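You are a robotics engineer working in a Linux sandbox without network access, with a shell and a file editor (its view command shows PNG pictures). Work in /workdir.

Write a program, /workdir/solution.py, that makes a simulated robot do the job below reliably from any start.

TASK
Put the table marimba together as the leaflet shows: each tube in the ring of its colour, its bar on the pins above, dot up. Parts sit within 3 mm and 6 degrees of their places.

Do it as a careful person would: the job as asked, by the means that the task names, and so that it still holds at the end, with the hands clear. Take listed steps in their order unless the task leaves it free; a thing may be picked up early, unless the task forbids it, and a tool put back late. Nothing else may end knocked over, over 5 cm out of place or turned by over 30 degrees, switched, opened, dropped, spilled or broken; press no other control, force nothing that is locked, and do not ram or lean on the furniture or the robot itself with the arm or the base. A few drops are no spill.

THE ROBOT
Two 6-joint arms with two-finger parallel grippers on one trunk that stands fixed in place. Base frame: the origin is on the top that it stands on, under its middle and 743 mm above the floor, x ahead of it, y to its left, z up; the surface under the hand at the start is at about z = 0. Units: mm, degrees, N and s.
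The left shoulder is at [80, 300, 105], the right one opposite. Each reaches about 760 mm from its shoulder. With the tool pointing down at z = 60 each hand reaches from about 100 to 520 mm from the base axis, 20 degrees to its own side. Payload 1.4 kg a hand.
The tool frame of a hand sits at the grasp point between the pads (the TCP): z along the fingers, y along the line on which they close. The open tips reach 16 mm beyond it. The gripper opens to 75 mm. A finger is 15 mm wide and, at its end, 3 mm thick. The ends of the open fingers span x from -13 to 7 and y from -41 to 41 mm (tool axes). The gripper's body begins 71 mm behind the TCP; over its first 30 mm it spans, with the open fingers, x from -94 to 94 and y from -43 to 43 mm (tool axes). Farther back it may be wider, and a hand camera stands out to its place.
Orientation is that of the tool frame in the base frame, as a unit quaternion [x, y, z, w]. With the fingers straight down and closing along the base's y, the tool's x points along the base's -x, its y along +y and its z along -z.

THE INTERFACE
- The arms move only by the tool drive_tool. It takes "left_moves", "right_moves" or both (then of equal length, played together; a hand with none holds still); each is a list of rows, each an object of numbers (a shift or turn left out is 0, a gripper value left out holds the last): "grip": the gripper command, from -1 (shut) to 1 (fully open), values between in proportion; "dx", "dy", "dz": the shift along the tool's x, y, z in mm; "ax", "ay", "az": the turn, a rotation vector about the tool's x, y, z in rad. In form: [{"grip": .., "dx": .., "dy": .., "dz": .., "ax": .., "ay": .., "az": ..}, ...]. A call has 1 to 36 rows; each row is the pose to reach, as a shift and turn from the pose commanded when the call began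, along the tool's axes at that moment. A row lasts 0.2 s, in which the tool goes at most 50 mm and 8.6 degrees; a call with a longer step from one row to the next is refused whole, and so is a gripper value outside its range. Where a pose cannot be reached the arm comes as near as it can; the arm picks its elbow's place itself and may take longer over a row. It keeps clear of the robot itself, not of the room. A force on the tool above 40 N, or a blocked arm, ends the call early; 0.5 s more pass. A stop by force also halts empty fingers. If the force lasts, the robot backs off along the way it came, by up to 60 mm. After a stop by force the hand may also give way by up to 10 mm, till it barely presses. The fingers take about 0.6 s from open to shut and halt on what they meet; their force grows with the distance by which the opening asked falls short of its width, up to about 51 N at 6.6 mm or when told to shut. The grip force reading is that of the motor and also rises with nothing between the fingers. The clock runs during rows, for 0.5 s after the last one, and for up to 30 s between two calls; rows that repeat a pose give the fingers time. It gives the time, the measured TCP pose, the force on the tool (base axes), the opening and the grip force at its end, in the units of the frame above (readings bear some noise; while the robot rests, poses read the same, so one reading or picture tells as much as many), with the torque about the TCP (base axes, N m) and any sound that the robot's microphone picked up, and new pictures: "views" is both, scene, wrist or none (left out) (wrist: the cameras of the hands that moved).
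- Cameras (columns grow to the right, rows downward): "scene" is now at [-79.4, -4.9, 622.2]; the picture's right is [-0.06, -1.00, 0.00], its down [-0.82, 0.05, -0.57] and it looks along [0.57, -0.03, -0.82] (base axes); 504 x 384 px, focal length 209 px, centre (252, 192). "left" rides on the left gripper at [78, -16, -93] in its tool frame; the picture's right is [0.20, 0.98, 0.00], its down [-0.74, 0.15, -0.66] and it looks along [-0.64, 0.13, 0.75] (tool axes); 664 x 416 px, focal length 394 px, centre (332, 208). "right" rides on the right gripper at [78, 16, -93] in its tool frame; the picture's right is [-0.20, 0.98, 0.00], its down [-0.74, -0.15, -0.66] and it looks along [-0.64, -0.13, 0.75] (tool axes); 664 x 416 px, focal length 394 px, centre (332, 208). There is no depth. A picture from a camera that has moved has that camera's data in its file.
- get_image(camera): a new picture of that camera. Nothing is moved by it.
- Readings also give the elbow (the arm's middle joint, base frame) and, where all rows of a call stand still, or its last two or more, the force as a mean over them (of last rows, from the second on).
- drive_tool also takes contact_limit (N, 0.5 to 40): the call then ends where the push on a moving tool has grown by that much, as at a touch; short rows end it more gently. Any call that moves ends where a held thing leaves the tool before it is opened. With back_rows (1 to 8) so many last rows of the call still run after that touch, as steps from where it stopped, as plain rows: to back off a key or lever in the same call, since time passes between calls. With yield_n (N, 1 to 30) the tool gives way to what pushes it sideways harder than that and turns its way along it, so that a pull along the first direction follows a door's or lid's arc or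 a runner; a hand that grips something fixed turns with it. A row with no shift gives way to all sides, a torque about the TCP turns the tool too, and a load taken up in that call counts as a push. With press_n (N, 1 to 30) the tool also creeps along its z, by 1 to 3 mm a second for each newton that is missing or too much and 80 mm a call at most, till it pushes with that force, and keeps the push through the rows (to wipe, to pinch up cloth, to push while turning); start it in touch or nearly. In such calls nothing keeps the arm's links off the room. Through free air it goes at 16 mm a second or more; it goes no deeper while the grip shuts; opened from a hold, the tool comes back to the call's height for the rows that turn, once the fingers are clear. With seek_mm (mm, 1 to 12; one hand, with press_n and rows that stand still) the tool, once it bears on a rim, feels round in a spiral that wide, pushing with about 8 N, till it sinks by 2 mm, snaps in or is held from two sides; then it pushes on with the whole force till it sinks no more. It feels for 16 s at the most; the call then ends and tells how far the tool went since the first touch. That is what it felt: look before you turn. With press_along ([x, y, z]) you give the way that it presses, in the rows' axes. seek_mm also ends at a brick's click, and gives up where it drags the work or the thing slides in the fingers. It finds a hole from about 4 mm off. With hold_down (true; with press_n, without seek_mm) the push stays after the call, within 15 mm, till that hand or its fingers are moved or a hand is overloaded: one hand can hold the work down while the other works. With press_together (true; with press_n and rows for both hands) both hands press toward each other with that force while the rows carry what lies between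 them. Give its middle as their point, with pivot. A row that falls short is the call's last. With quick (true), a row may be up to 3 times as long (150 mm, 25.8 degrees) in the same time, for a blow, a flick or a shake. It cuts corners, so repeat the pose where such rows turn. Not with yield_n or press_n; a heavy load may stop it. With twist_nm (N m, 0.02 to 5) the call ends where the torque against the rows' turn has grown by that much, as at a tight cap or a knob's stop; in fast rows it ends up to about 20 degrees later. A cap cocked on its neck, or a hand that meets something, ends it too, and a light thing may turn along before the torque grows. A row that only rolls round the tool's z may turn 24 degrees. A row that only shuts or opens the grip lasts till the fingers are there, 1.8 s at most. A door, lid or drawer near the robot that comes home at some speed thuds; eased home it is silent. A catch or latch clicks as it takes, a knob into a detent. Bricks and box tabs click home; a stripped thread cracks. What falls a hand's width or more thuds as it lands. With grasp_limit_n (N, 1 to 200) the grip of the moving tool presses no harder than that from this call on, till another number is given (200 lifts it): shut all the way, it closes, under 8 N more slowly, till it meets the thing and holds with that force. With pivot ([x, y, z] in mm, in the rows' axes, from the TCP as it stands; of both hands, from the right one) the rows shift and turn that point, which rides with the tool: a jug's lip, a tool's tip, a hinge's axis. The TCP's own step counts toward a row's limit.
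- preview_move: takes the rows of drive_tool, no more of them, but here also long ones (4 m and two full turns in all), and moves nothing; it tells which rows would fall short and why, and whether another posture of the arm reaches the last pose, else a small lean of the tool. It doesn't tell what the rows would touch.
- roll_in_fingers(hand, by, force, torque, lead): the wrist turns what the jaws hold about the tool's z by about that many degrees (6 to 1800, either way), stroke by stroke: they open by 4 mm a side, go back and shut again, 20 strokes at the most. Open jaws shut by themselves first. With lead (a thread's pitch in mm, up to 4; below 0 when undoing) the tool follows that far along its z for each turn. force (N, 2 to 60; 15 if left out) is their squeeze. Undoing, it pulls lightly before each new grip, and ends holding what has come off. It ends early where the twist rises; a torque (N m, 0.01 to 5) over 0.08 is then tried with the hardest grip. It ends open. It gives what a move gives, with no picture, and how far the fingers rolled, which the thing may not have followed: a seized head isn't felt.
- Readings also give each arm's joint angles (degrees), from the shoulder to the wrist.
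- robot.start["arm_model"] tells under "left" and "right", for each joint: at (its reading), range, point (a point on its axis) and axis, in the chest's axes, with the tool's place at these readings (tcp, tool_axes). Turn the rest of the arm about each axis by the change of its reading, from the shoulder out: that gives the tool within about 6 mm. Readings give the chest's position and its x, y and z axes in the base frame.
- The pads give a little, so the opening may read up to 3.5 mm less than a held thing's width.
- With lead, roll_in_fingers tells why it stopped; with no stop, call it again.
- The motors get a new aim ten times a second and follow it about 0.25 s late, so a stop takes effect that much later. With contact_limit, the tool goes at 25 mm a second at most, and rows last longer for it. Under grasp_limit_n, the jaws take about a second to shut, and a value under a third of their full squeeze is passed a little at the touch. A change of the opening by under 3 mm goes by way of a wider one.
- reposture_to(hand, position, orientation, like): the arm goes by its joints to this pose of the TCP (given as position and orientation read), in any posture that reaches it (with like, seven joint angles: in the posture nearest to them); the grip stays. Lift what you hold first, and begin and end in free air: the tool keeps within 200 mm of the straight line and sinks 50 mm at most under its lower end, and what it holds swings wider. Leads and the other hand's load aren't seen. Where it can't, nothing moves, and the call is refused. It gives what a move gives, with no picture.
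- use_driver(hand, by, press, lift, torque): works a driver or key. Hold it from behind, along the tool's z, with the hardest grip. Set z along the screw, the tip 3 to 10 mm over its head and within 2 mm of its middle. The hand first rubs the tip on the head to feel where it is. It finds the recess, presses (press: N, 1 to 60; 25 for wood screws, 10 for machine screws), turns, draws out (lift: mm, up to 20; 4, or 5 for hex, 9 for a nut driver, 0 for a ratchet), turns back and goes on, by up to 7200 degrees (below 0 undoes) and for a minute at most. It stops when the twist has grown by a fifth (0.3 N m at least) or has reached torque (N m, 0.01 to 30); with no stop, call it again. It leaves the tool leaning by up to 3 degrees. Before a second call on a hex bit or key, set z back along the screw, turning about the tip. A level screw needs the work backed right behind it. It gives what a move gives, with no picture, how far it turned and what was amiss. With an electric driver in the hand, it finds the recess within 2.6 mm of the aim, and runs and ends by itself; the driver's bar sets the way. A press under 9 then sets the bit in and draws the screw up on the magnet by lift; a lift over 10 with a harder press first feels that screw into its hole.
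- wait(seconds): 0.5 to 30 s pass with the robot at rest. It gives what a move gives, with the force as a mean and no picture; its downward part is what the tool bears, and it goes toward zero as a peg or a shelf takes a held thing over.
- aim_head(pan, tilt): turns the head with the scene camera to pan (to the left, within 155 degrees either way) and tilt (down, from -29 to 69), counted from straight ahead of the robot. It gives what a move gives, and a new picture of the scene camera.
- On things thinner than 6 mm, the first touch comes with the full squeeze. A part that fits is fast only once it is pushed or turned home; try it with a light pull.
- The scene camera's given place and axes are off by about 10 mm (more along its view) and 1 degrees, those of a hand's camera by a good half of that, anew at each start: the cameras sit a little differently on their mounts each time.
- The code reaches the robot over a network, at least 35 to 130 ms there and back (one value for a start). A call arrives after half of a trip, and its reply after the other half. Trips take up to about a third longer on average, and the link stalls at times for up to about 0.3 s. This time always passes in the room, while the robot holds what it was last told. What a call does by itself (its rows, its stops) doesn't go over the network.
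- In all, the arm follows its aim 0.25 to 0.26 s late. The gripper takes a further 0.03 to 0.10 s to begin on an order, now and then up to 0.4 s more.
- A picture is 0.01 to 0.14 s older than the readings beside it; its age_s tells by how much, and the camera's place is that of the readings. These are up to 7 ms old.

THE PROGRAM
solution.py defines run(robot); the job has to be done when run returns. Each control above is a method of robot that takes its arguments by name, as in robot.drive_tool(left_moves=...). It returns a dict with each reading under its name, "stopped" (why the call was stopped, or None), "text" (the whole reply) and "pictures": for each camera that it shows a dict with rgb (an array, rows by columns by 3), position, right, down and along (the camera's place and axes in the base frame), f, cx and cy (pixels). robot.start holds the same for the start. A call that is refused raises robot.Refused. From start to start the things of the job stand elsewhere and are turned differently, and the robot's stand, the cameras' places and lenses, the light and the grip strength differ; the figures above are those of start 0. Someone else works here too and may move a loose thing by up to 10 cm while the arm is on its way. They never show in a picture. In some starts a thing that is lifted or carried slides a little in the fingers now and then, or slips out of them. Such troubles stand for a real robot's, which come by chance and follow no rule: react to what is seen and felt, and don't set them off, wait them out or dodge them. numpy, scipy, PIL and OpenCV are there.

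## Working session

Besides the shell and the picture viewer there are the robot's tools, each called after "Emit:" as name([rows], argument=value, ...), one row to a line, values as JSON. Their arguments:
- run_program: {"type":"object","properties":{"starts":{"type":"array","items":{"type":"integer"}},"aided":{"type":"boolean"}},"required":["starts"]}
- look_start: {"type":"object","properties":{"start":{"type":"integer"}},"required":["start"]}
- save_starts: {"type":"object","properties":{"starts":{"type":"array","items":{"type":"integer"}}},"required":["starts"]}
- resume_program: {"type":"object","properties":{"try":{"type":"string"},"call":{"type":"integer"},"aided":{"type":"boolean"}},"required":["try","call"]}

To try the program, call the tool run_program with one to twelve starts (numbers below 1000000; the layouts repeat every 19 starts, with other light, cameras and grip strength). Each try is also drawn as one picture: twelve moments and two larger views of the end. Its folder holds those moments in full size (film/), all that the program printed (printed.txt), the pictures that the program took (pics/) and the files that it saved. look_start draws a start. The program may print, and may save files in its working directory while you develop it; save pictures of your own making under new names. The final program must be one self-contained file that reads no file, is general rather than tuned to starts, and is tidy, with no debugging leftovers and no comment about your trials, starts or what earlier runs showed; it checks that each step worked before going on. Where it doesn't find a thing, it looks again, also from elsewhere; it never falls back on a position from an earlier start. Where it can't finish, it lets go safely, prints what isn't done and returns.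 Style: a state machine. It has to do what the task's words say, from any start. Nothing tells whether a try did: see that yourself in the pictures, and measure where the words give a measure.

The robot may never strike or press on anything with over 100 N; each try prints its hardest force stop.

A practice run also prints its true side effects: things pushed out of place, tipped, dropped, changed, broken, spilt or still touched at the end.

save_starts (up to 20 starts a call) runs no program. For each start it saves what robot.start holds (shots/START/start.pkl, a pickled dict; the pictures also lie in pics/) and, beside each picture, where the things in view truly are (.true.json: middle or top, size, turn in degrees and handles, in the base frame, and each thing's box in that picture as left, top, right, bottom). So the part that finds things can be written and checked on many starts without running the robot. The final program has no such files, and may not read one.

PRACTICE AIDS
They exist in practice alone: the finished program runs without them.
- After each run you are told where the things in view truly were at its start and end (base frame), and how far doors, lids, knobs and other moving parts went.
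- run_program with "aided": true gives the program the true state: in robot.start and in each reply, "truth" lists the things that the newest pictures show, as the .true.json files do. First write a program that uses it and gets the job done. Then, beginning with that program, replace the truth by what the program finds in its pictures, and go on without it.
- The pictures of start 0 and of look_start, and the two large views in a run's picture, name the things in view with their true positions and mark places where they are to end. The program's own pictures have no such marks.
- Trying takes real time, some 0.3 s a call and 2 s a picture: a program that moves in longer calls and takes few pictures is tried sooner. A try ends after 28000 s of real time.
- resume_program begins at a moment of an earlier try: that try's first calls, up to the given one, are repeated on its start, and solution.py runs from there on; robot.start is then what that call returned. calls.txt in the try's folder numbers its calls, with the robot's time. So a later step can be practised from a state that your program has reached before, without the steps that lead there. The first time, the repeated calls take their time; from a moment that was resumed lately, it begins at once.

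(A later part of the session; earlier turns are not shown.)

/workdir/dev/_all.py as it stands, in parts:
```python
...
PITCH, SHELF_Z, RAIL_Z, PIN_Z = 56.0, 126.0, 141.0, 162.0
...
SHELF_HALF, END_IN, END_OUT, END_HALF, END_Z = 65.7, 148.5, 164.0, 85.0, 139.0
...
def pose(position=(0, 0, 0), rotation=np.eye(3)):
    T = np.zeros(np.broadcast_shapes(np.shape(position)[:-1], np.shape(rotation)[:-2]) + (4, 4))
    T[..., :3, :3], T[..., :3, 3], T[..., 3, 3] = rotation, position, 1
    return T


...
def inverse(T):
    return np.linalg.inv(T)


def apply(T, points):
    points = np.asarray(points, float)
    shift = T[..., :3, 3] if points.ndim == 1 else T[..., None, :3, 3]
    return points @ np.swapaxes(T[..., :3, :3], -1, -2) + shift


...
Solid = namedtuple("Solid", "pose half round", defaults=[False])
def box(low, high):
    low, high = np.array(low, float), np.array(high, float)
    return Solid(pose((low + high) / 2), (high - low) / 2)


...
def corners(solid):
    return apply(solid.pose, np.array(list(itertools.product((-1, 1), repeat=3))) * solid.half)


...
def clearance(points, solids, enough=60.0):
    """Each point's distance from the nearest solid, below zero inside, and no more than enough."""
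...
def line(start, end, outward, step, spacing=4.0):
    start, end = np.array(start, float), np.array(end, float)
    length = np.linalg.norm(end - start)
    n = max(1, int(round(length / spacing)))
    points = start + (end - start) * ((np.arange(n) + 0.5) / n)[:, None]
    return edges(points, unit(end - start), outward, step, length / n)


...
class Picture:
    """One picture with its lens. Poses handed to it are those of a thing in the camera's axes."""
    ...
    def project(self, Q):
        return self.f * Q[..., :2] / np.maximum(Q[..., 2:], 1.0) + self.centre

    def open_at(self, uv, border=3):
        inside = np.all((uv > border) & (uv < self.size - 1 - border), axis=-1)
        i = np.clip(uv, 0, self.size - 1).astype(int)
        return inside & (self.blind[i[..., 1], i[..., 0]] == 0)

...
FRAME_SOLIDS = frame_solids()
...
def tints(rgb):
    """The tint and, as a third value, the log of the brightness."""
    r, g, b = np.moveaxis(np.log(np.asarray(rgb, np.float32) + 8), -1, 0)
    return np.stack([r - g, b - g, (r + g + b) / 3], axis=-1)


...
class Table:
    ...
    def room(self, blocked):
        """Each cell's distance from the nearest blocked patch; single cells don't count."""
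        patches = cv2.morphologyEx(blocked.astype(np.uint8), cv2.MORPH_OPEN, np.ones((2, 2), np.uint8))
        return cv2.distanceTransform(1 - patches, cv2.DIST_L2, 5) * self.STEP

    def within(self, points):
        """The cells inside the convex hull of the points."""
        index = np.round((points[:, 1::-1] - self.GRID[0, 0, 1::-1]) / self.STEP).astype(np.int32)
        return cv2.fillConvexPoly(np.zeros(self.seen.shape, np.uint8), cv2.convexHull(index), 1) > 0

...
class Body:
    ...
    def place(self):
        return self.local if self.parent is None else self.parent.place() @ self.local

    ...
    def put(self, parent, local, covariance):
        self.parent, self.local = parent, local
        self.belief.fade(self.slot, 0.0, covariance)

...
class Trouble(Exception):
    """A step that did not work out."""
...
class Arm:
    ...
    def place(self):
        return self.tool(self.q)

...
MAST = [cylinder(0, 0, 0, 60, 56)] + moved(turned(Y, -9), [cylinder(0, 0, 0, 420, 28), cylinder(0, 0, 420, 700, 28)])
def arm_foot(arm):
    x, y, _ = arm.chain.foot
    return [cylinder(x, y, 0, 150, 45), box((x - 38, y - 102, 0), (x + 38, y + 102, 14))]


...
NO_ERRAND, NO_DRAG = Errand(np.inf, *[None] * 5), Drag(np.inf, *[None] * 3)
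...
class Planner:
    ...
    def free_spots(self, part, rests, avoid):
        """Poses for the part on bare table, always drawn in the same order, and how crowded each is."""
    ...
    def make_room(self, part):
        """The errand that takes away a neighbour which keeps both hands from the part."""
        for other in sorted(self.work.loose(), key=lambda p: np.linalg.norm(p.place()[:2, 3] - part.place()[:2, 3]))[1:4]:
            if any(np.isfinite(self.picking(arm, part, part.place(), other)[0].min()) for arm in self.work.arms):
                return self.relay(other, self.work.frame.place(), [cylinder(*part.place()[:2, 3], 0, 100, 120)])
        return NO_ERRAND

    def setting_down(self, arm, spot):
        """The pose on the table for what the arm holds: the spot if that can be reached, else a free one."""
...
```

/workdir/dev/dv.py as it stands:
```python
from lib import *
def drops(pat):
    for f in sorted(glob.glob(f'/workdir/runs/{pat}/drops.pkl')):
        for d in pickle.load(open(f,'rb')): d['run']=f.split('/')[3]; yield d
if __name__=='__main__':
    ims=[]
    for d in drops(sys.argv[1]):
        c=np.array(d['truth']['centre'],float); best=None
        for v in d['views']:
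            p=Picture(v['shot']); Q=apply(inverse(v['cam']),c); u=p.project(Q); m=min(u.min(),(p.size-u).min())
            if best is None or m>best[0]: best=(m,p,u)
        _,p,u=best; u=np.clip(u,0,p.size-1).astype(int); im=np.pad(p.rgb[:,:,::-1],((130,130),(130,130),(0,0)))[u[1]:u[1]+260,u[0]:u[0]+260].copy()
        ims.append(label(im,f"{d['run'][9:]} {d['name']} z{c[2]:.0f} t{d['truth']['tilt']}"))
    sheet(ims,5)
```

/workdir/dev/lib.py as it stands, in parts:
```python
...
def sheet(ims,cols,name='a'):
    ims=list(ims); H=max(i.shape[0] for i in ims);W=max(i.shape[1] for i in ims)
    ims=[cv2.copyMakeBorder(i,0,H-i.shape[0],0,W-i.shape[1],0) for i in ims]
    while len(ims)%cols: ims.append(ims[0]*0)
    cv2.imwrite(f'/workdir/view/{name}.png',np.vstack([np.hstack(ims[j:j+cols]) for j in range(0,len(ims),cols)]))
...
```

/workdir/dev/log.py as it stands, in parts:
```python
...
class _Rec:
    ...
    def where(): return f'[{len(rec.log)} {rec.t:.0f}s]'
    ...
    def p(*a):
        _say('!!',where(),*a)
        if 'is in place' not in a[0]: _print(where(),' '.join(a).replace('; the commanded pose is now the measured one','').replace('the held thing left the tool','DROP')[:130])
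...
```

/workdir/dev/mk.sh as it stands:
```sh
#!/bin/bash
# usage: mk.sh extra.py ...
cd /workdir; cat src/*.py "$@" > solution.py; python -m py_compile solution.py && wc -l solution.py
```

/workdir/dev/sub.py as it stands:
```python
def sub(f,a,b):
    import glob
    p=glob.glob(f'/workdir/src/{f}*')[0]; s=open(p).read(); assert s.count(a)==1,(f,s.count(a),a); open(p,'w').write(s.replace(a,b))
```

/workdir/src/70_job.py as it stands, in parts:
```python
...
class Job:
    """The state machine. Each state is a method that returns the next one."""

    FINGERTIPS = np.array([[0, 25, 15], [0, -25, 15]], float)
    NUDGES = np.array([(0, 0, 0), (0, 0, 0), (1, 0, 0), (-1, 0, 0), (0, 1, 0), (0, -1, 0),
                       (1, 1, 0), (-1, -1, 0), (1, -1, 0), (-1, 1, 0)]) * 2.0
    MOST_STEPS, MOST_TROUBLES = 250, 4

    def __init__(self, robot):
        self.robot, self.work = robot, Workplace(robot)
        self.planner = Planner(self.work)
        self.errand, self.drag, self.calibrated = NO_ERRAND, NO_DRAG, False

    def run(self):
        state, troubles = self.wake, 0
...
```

View /workdir/view/a.png

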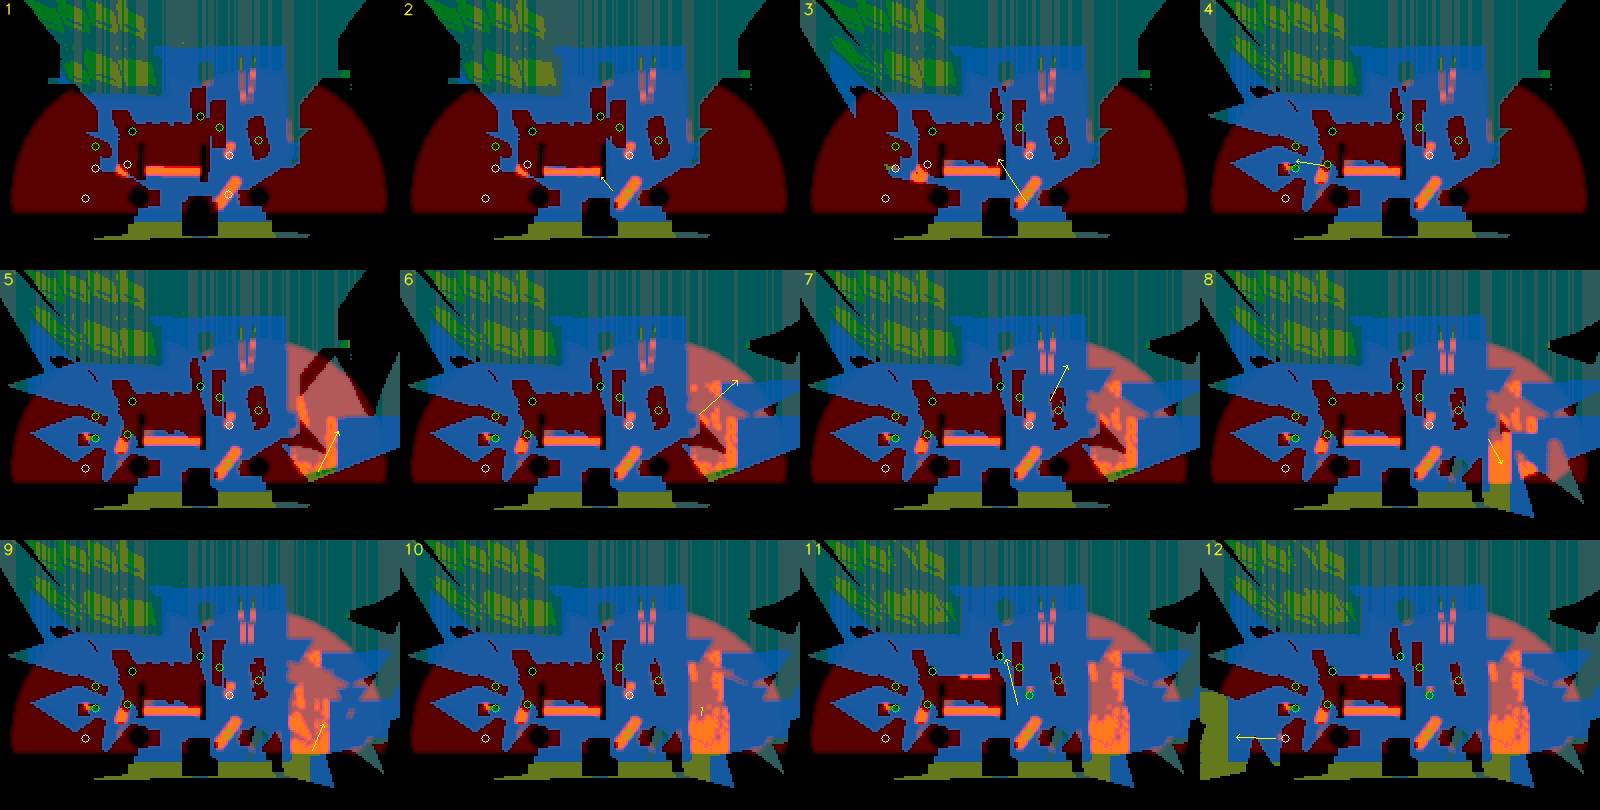

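```bash
cd /workdir/dev; cat > st1.py <<'EOF'
from dv import *
V=[v for d in drops('023*') for v in d['views']]
def score(v):
    e=apply(inverse(v['known']['frame']),v['cam'][:3,3]); p=Picture(v['shot']); p.blind=v['blind']; P=np.array([(x,np.sign(e[1])*75,20) for x in range(-140,141,20)],float)
    return p.open_at(p.project(apply(inverse(v['cam'])@v['known']['frame'],P))).mean()*min(abs(e[1])/e[2],1),e
S=sorted(range(len(V)),key=lambda i:-score(V[i])[0]); ims=[]
for i in S[:4]:
    v=V[i]; p=Picture(v['shot']); T=inverse(v['cam'])@v['known']['frame']; im=cv2.resize(p.rgb[:,:,::-1],None,fx=1.2,fy=1.2); print(i,score(v))
    for s in FRAME_SOLIDS:
        C=(p.project(apply(T,corners(s)))*1.2).astype(int)
        for a in range(8):
            for b in (1,2,4):
                if a&b==0: cv2.line(im,tuple(C[a].tolist()),tuple(C[a+b].tolist()),(255,255,255),1,16)
    ims.append(im)
sheet(ims,2)
EOF
python st1.py
```

```text
15 (np.float64(0.5232411005702198), array([-276.01, -303.91,  348.5 ]))
17 (np.float64(0.39083042167382925), array([ -61.85, -337.05,  459.94]))
6 (np.float64(0.3584970157172543), array([-21.33, 223.26, 332.14]))
25 (np.float64(0.26666666666666666), array([ 178.87, -381.98,  331.77]))
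```

View /workdir/view/a.png

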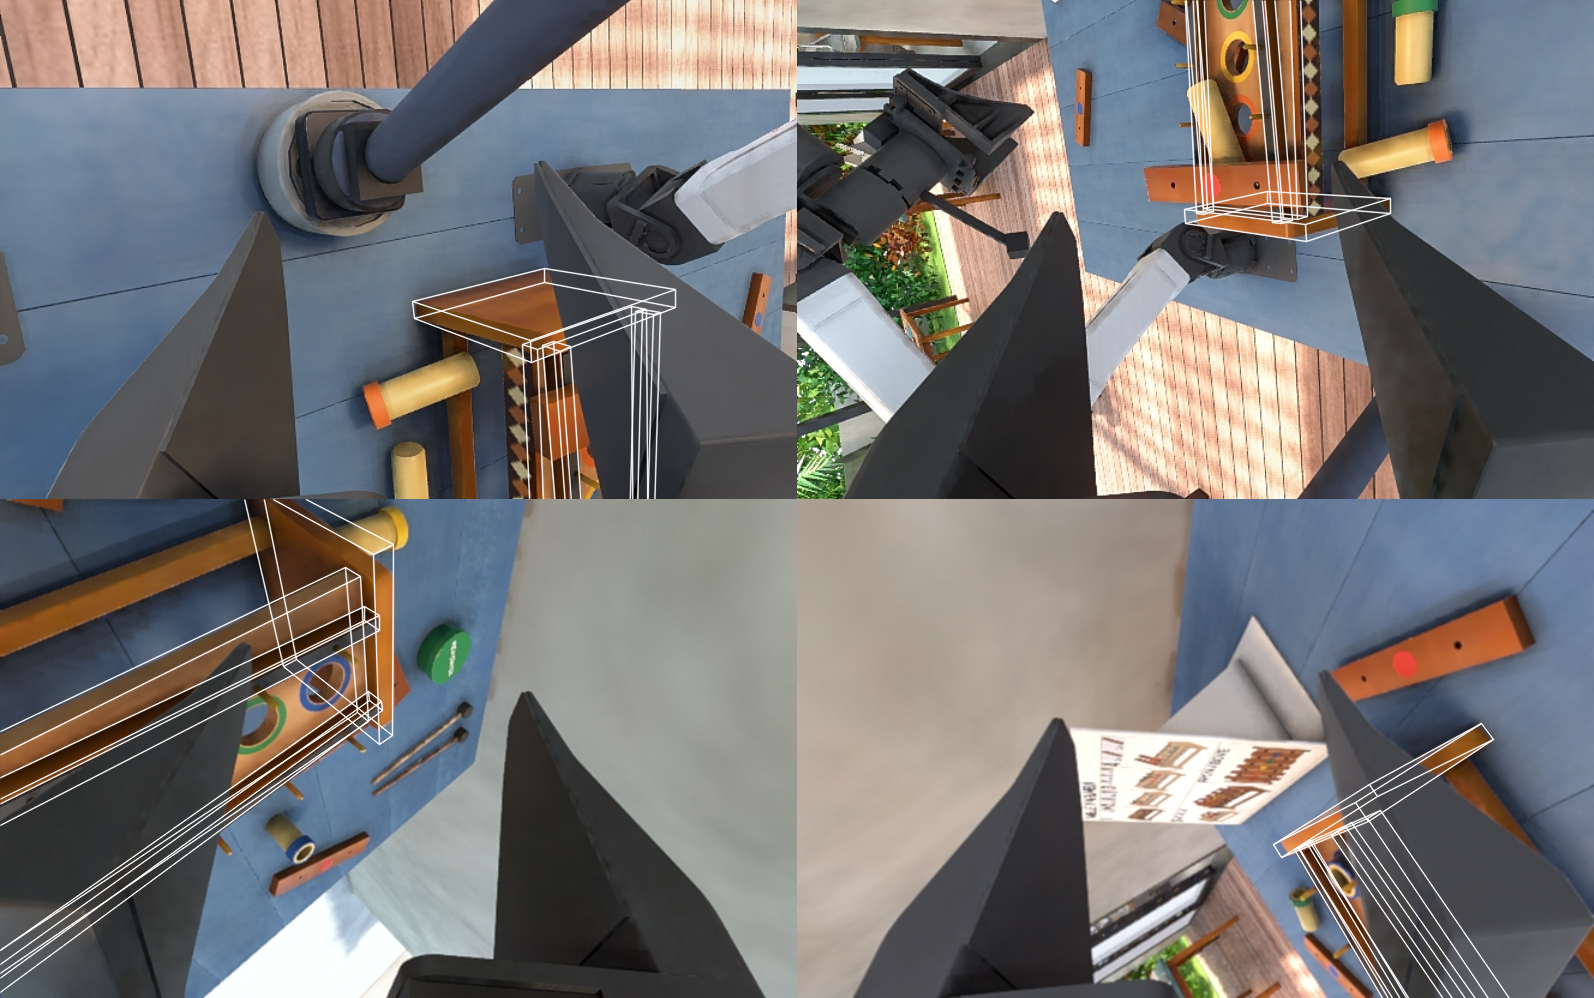

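```bash
cd /workdir/dev; cat > st2.py <<'EOF'
from dv import *
V=[v for d in drops('023*') for v in d['views']]
im=np.zeros((900,900,3),np.uint8)+255
def P(y,z): return (int((y-20)*8),int(800-z*8))
for i,v in enumerate(V):
    p=Picture(v['shot']); p.blind=v['blind']; T=inverse(v['cam'])@v['known']['frame']; e=inverse(T)[:3,3]; s=np.sign(e[1])
    ys=np.arange(0,130,0.5); G=np.array([[(x,s*y,0) for y in ys] for x in range(-110,111,10)],float); uv=p.project(apply(T,G)).astype(np.float32); ok=p.open_at(uv)
    if ok.mean(0).min()<0.15: continue
    c=cv2.remap(tints(p.rgb),uv,None,1); wd=np.nanmedian(np.where(ok,c[...,0]-c[...,1],np.nan),0)>0.25
    tr=ys[1:][np.diff(wd.astype(int))!=0]; print(i,e.round(),tr)
    for y in tr: cv2.line(im,P(y,0),P(abs(e[1]),e[2]),(0,0,255) if s>0 else (255,0,0),1,16)
for y in range(20,130,10): cv2.line(im,P(y,0),P(y,100),(200,200,200)); cv2.putText(im,str(y),P(y,-3),0,.5,0)
for z in range(0,100,10): cv2.line(im,P(20,z),P(130,z),(200,200,200)); cv2.putText(im,str(z),P(20,z),0,.5,0)
cv2.imwrite('../view/a.png',cv2.resize(im[250:860],None,fx=.8,fy=.8,interpolation=3))
EOF
python st2.py 2>/dev/null
```

```text
3 [-231.  -81.  319.] [24.  36.  66.5]
7 [  3. -17. 430.] [10.  51.  64.  94.5]
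9 [ -27. -128.  403.] [ 7. 48. 54. 63.]
11 [-62. -47. 429.] [39.  44.  45.5 52.  83. ]
15 [-276. -304.  348.] [ 26.5  56.5  84.  121.5]
17 [ -62. -337.  460.] [  0.5  30.   58.   86.  122. ]
24 [141. -98. 412.] [12.  22.  61.5]
```

View /workdir/view/a.png

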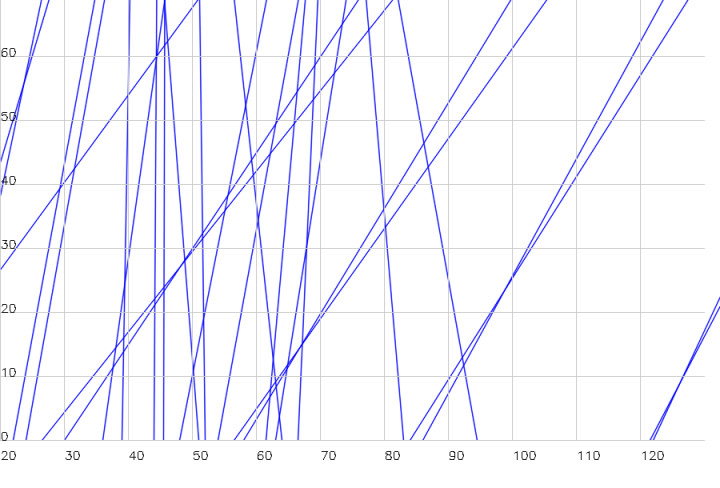

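```bash
cd /workdir/dev; cat > /tmp/e.py <<'EOF'
from sub import sub
sub('30','''    solids = [box((-END_IN, -SHELF_HALF, SHELF_Z - 14), (END_IN, SHELF_HALF, SHELF_Z))]
    for side in (1, -1):
''','''    """The shelf, and on each side a stretcher, an end board and a rail."""
    solids = [box((-END_IN, -SHELF_HALF, SHELF_Z - 18), (END_IN, SHELF_HALF, SHELF_Z))]
    for side in (1, -1):
        solids.append(Solid(pose((0, side * 57, 20.5)), np.array([END_IN, 9, 9])))
''')
sub('60','''        top = table.within(np.r_[grid[table.room(~table.bare) > 25], self.footholds]) | ~table.seen
        near = np.any([np.linalg.norm(grid - arm.chain.foot, axis=-1) < 640 for arm in self.arms], axis=0)
        fixed = MAST + self.fences + [solid for arm in self.arms for solid in arm_foot(arm)]
        free = (clearance(grid + 30 * Z, fixed + self.solids()) > 10) & (grid[..., 0] > -20)
        likely = np.where(table.seen, np.where(table.bare, 0.004, np.where(table.wooden, 1.0, 0.2)), 0.05)
''','''        top = table.top(np.array(self.footholds)) | ~table.seen
        near = np.any([np.linalg.norm(grid - arm.chain.foot, axis=-1) < 640 for arm in self.arms], axis=0)
        fixed = MAST + self.fences + [solid for arm in self.arms for solid in arm_foot(arm)]
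        free = (clearance(grid + 12 * Z, fixed + self.solids()) > 18) & (grid[..., 0] > -20)
        likely = np.where(table.seen, np.where(table.bare, 0.004, np.where(table.wooden, 1.0, 0.1)), 0.1)
''')
sub('37','''    def border(self''','''    def top(self, footholds):
        """The cells that count as table top: all between the footholds, and the bare patches that reach in there."""
        inner = self.within(footholds)
        _, patches = cv2.connectedComponents((self.room(~self.bare) > 25).astype(np.uint8))
        own = np.isin(patches, patches[inner & (patches > 0)])
        foreign = self.room(self.room(self.bare | ~self.seen) > 45) < 75
        return self.within(np.r_[self.GRID[own], footholds]) & ~foreign | inner

    def border(self''')
sub('65','costs += 8 * np.exp(-(apart / 35) ** 2)','costs += 25 * np.exp(-(apart / 35) ** 2)')
sub('65','''    def setting_down(self, arm, spot):
        """The pose on the table for what the arm holds: the spot if that can be reached, else a free one."""
        part = arm.load
        spots, costs = (values[:80] for values in self.free_spots(part, part.rests, []))
''','''    def setting_down(self, arm, spot):
        """The pose for what the arm holds: the spot if that can be reached, else a free one, else where it came from."""
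        part = arm.load
        spots, costs = (values[:120] for values in self.free_spots(part, part.rests, []))
''')
sub('65','''            raise Trouble(f"there is no place to put the {part.name} down")
''','''            return part.last_seen
''')
sub('70','''        part.put(arm, inverse(grasp), carried''','''        part.last_seen = part.place()
        part.put(arm, inverse(grasp), carried''')
sub('70','''            if np.isinf(self.errand.cost):
                self.errand = planner.make_room(part)
''','''            if self.errand.cost > DEAD_END:
                self.errand = planner.make_room(part)
''')
sub('65','.min(axis=1), 200) + crowding[:n]','.min(axis=1), DEAD_END) + crowding[:n]')
sub('65','NO_ERRAND, NO_DRAG = ','DEAD_END = 200.0\nNO_ERRAND, NO_DRAG = ')
EOF
PYTHONPATH=. python /tmp/e.py; cd ..; sed -i 's/MOST_STEPS, MOST_TROUBLES = 250, 4/MOST_STEPS, MOST_TROUBLES = 110, 4/' src/70_job.py; dev/mk.sh dev/log.py
```

```text
2198 solution.py
```

Emit:
run_program(starts=[1,4,5,6,7,8], aided=true)

```text
start 1: the program ran to its end; ended at 658 s after 261 calls; force stops 0; side effects: none; picture: runs/024_start1/film.png
truly, at the start (base frame, mm): marimba frame middle [350.0, 183.0, 81.0], turned 156.0 degrees; red-collared tube middle [453.0, 498.0, 53.0], turned 18.0 degrees; red-dotted bar middle [377.0, -267.0, 8.0], turned -66.0 degrees; orange-collared tube middle [337.0, -142.0, 47.0], turned 50.0 degrees; orange-dotted bar middle [311.0, 527.0, 8.0], turned -131.0 degrees; yellow-collared tube middle [178.0, 565.0, 40.0], turned 121.0 degrees; yellow-dotted bar middle [110.0, -90.0, 8.0], turned 4.0 degrees; green-collared tube middle [301.0, 645.0, 35.0], turned -113.0 degrees; green-dotted bar middle [327.0,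 -38.0, 8.0], turned -108.0 degrees; blue-collared tube middle [496.0, -33.0, 31.0], turned 75.0 degrees; blue-dotted bar middle [46.0, 480.0, 8.0], turned 27.0 degrees; marimba mallet middle [640.0, -270.0, 11.0], turned -95.0 degrees; marimba mallet middle [640.0, -220.0, 11.0], turned -86.0 degrees; leaflet middle [661.0, 557.0, 133.0], turned -98.0 degrees; beeswax tin lid middle [660.0, -40.0, 27.0], turned -90.0 degrees; beeswax tin middle [660.0, -40.0, 15.0], turned -90.0 degrees
truly, at the end (base frame, mm): marimba frame middle [307.0, 143.0, 81.0], turned 173.0 degrees; red-collared tube middle [418.0, 128.0, 85.0], turned -41.0 degrees; red-dotted bar middle [418.0, 130.0, 149.0], turned -8.0 degrees; orange-collared tube middle [362.0, 136.0, 91.0], turned 79.0 degrees; orange-dotted bar middle [362.0, 135.0, 149.0], turned 173.0 degrees; yellow-collared tube middle [306.0, 143.0, 99.0], turned -6.0 degrees; yellow-dotted bar middle [308.0, 144.0, 149.0], turned -7.0 degrees; green-collared tube middle [251.0, 150.0, 103.0], turned 130.0 degrees; green-dotted bar middle [251.0, 151.0, 149.0], turned 173.0 degrees; blue-dotted bar middle [196.0, 157.0, 149.0], turned 173.0 degrees
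slid green tube 3mm 1deg True
[132 355s] fetch: the fingers do not get around the blue tube
slid blue bar 1mm 4deg True
[261 658s] The marimba is put together.

start 4: the program ran to its end; ended at 862 s after 334 calls; force stops 0; side effects: none; picture: runs/024_start4/film.png
truly, at the start (base frame, mm): marimba frame middle [513.0, -133.0, 81.0], turned 179.0 degrees; red-collared tube middle [277.0, 189.0, 53.0], turned 33.0 degrees; red-dotted bar middle [491.0, -361.0, 8.0], turned -83.0 degrees; orange-collared tube middle [244.0, -486.0, 47.0], turned -27.0 degrees; orange-dotted bar middle [374.0, 122.0, 8.0], turned -10.0 degrees; yellow-collared tube middle [293.0, 278.0, 40.0], turned 16.0 degrees; yellow-dotted bar middle [250.0, -291.0, 8.0], turned 62.0 degrees; green-collared tube middle [364.0, 254.0, 35.0], turned -75.0 degrees; green-dotted bar middle [430.0, -525.0, 8.0], turned -178.0 degrees; blue-collared tube middle [323.0, -506.0, 31.0], turned -83.0 degrees; blue-dotted bar middle [148.0, -90.0, 8.0], turned 146.0 degrees; leaflet middle [632.0, 273.0, 133.0], turned -96.0 degrees
truly, at the end (base frame, mm): marimba frame middle [339.0, -103.0, 81.0], turned 171.0 degrees; red-collared tube middle [449.0, -120.0, 85.0], turned -25.0 degrees; red-dotted bar middle [449.0, -121.0, 149.0], turned -8.0 degrees; orange-collared tube middle [394.0, -113.0, 91.0], turned 59.0 degrees; orange-dotted bar middle [394.0, -112.0, 149.0], turned -9.0 degrees; yellow-collared tube middle [338.0, -104.0, 99.0], turned -64.0 degrees; yellow-dotted bar middle [339.0, -104.0, 149.0], turned 171.0 degrees; green-collared tube middle [283.0, -94.0, 103.0], turned -150.0 degrees; green-dotted bar middle [284.0, -96.0, 149.0], turned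 -9.0 degrees; blue-collared tube middle [229.0, -87.0, 107.0], turned 6.0 degrees; blue-dotted bar middle [228.0, -87.0, 149.0], turned -9.0 degrees; leaflet middle [632.0, 273.0, 133.0], turned -96.0 degrees
[80 324s] seat: the seat of the red tube does not show
[103 375s] seat: the seat of the red tube does not show
[334 862s] The marimba is put together.

start 5: the program ran to its end; ended at 599 s after 237 calls; force stops 0; side effects: none; picture: runs/024_start5/film.png
truly, at the start (base frame, mm): marimba frame middle [292.0, 183.0, 81.0], turned -91.0 degrees; red-collared tube middle [426.0, 381.0, 53.0], turned -103.0 degrees; red-dotted bar middle [482.0, -89.0, 8.0], turned 125.0 degrees; orange-collared tube middle [245.0, -70.0, 47.0], turned -93.0 degrees; orange-dotted bar middle [417.0, 708.0, 8.0], turned -104.0 degrees; yellow-collared tube middle [362.0, 409.0, 40.0], turned -53.0 degrees; yellow-dotted bar middle [203.0, -226.0, 8.0], turned 106.0 degrees; green-collared tube middle [576.0, 237.0, 35.0], turned 164.0 degrees; green-dotted bar middle [503.0, 102.0, 8.0], turned -160.0 degrees; blue-collared tube middle [426.0, -272.0, 31.0], turned -71.0 degrees; blue-dotted bar middle [335.0, 494.0, 8.0], turned -110.0 degrees; marimba mallet middle [640.0, -270.0, 11.0], turned -95.0 degrees; marimba mallet middle [640.0, -220.0, 11.0], turned -86.0 degrees; leaflet middle [682.0, 544.0, 133.0], turned -83.0 degrees; beeswax tin lid middle [660.0, -40.0, 27.0], turned -90.0 degrees; beeswax tin middle [660.0, -40.0, 15.0], turned -90.0 degrees
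truly, at the end (base frame, mm): marimba frame middle [292.0, 183.0, 81.0], turned -91.0 degrees; red-collared tube middle [294.0, 296.0, 85.0], turned 161.0 degrees; red-dotted bar middle [294.0, 296.0, 149.0], turned 88.0 degrees; orange-dotted bar middle [293.0, 240.0, 149.0], turned -91.0 degrees; yellow-collared tube middle [292.0, 184.0, 99.0], turned 165.0 degrees; yellow-dotted bar middle [291.0, 183.0, 149.0], turned -91.0 degrees; green-collared tube middle [292.0, 127.0, 103.0], turned 171.0 degrees; green-dotted bar middle [291.0, 127.0, 149.0], turned -91.0 degrees; blue-dotted bar middle [290.0, 72.0, 149.0], turned -91.0 degrees
[79 250s] fetch: the green tube has been moved
slid green tube 7mm 1deg True
slid red bar 5mm 1deg True
slid red bar 1mm 4deg True
slid orange bar 4mm 8deg True
slid yellow bar 0mm 4deg True
[237 599s] The marimba is put together.

start 6: the program ran to its end; ended at 386 s after 128 calls; force stops 0; side effects: none; picture: runs/024_start6/film.png
truly, at the start (base frame, mm): marimba frame middle [329.0, 47.0, 81.0], turned 177.0 degrees; red-collared tube middle [95.0, 151.0, 53.0], turned 128.0 degrees; red-dotted bar middle [298.0, -287.0, 8.0], turned 102.0 degrees; orange-collared tube middle [496.0, -119.0, 47.0], turned 76.0 degrees; orange-dotted bar middle [273.0, 201.0, 8.0], turned -88.0 degrees; yellow-collared tube middle [164.0, 428.0, 40.0], turned 80.0 degrees; yellow-dotted bar middle [254.0, -393.0, 8.0], turned -90.0 degrees; green-collared tube middle [532.0, 194.0, 35.0], turned -152.0 degrees; green-dotted bar middle [258.0, -151.0, 8.0], turned 1.0 degrees; blue-collared tube middle [358.0, -105.0, 31.0], turned 92.0 degrees; blue-dotted bar middle [269.0, 332.0, 8.0], turned 70.0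 degrees; beeswax tin lid middle [660.0, -240.0, 27.0], turned -90.0 degrees; leaflet middle [685.0, 334.0, 133.0], turned -86.0 degrees; beeswax tin middle [660.0, -240.0, 15.0], turned -90.0 degrees; marimba mallet middle [640.0, -420.0, 11.0], turned -86.0 degrees; marimba mallet middle [640.0, -470.0, 11.0], turned -95.0 degrees
truly, at the end (base frame, mm): marimba frame middle [329.0, 47.0, 81.0], turned 177.0 degrees; red-collared tube middle [124.0, -107.0, 53.0], turned 89.0 degrees; red-dotted bar middle [298.0, -287.0, 8.0], turned 102.0 degrees; orange-collared tube middle [496.0, -119.0, 47.0], turned 76.0 degrees; orange-dotted bar middle [273.0, 201.0, 8.0], turned -88.0 degrees; yellow-collared tube middle [164.0, 428.0, 40.0], turned 80.0 degrees; yellow-dotted bar middle [254.0, -393.0, 8.0], turned -90.0 degrees; green-collared tube middle [532.0, 194.0, 35.0], turned -152.0 degrees; green-dotted bar middle [258.0, -151.0, 8.0], turned 1.0 degrees; blue-collared tube middle [358.0, -105.0, 31.0], turned 92.0 degrees; blue-dotted bar middle [269.0, 332.0, 8.0], turned 70.0 degrees
[35 159s] seat: the seat of the red tube does not show
[57 213s] seat: the seat of the red tube does not show
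[77 263s] seat: the seat of the red tube does not show
[98 315s] seat: the seat of the red tube does not show
[121 366s] seat: the seat of the red tube does not show
[128 386s] Not in place: red tube, orange tube, yellow tube, green tube, blue tube, red bar, orange bar, yellow bar, green bar, blue bar

start 7: the program ran to its end; ended at 830 s after 303 calls; force stops 0; side effects: none; picture: runs/024_start7/film.png
truly, at the start (base frame, mm): marimba frame middle [306.0, 0.0, 81.0], turned 104.0 degrees; red-collared tube middle [468.0, 258.0, 53.0], turned 166.0 degrees; red-dotted bar middle [498.0, -1.0, 8.0], turned -171.0 degrees; orange-dotted bar middle [302.0, 238.0, 8.0], turned -90.0 degrees; yellow-collared tube middle [482.0, 376.0, 40.0], turned -102.0 degrees; yellow-dotted bar middle [423.0, -359.0, 8.0], turned -75.0 degrees; green-dotted bar middle [77.0, -161.0, 8.0], turned 86.0 degrees; blue-collared tube middle [278.0, -257.0, 31.0], turned 34.0 degrees; blue-dotted bar middle [310.0, 353.0, 8.0], turned 80.0 degrees; leaflet middle [663.0, 294.0, 133.0], turned -86.0 degrees; beeswax tin lid middle [660.0, -240.0, 27.0], turned -90.0 degrees; beeswax tin middle [660.0, -240.0, 15.0], turned -90.0 degrees; marimba mallet middle [640.0, -420.0, 11.0], turned -86.0 degrees; marimba mallet middle [640.0, -470.0, 11.0], turned -95.0 degrees
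truly, at the end (base frame, mm): marimba frame middle [306.0, 0.0, 81.0], turned 104.0 degrees; red-dotted bar middle [333.0, -108.0, 149.0], turned 104.0 degrees; orange-dotted bar middle [319.0, -54.0, 149.0], turned 104.0 degrees; yellow-dotted bar middle [305.0, 1.0, 149.0], turned -76.0 degrees; green-collared tube middle [292.0, 55.0, 103.0], turned -97.0 degrees; green-dotted bar middle [77.0, -161.0, 8.0], turned 86.0 degrees; blue-collared tube middle [279.0, 109.0, 107.0], turned 94.0 degrees; blue-dotted bar middle [310.0, 353.0, 8.0], turned 80.0 degrees
[46 224s] seat: the seat of the red tube does not show
slid red bar 4mm 8deg True
[264 715s] fetch: the fingers do not get around the green bar
[275 746s] fetch: the fingers do not get around the green bar
[286 782s] fetch: the fingers do not get around the green bar
[299 815s] fetch: the fingers do not get around the green bar
[303 830s] Not in place: green bar, blue bar

start 8: the program ran to its end; ended at 866 s after 309 calls; force stops 0; side effects: none; picture: runs/024_start8/film.png
truly, at the start (base frame, mm): marimba frame middle [531.0, 205.0, 81.0], turned 3.0 degrees; red-collared tube middle [346.0, 352.0, 53.0], turned 92.0 degrees; red-dotted bar middle [137.0, -13.0, 8.0], turned 168.0 degrees; orange-collared tube middle [325.0, 94.0, 47.0], turned 2.0 degrees; orange-dotted bar middle [375.0, 503.0, 8.0], turned 172.0 degrees; yellow-collared tube middle [140.0, 391.0, 40.0], turned -146.0 degrees; yellow-dotted bar middle [232.0, -160.0, 8.0], turned 165.0 degrees; green-collared tube middle [484.0, 539.0, 35.0], turned 178.0 degrees; green-dotted bar middle [192.0, 230.0, 8.0], turned -30.0 degrees; blue-collared tube middle [390.0, 33.0, 31.0], turned -160.0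 degrees; blue-dotted bar middle [268.0, 611.0, 8.0], turned 21.0 degrees; marimba mallet middle [640.0, -270.0, 11.0], turned -95.0 degrees; marimba mallet middle [640.0, -220.0, 11.0], turned -86.0 degrees; beeswax tin lid middle [660.0, -40.0, 27.0], turned -90.0 degrees; beeswax tin middle [660.0, -40.0, 15.0], turned -90.0 degrees
truly, at the end (base frame, mm): marimba frame middle [336.0, 167.0, 81.0], turned 13.0 degrees; red-collared tube middle [226.0, 142.0, 85.0], turned 34.0 degrees; red-dotted bar middle [227.0, 142.0, 149.0], turned -167.0 degrees; orange-collared tube middle [282.0, 154.0, 91.0], turned -171.0 degrees; orange-dotted bar middle [281.0, 155.0, 149.0], turned 13.0 degrees; yellow-collared tube middle [336.0, 167.0, 99.0], turned 67.0 degrees; yellow-dotted bar middle [336.0, 168.0, 149.0], turned -167.0 degrees; green-collared tube middle [391.0, 180.0, 103.0], turned 40.0 degrees; green-dotted bar middle [392.0, 180.0, 149.0], turned -167.0 degrees; blue-collared tube middle [444.0, 193.0, 107.0], turned 161.0 degrees; blue-dotted bar middle [444.0, 193.0, 149.0], turned -167.0 degrees
[309 866s] The marimba is put together.
```

```bash
cd /workdir; wc -l src/*.py; ls runs | tail -20; cat dev/mk.sh
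```

```text
   180 src/10_geometry.py
   231 src/20_fit.py
   139 src/30_models.py
   153 src/35_detect.py
    76 src/37_table.py
    74 src/40_chain.py
    66 src/45_belief.py
   167 src/47_things.py
   171 src/50_arm.py
   105 src/55_plan.py
   175 src/60_workplace.py
   221 src/65_planner.py
   369 src/70_job.py
  2127 total
018_start2
018_start3
018_start9
019_start13
020_start2
020_start3
020_start9
021_start13
022_start0
022_start10
022_start3
022_start9
023_start12
023_start13
024_start1
024_start4
024_start5
024_start6
024_start7
024_start8
#!/bin/bash
# usage: mk.sh extra.py ...
cd /workdir; cat src/*.py "$@" > solution.py; python -m py_compile solution.py && wc -l solution.py
```

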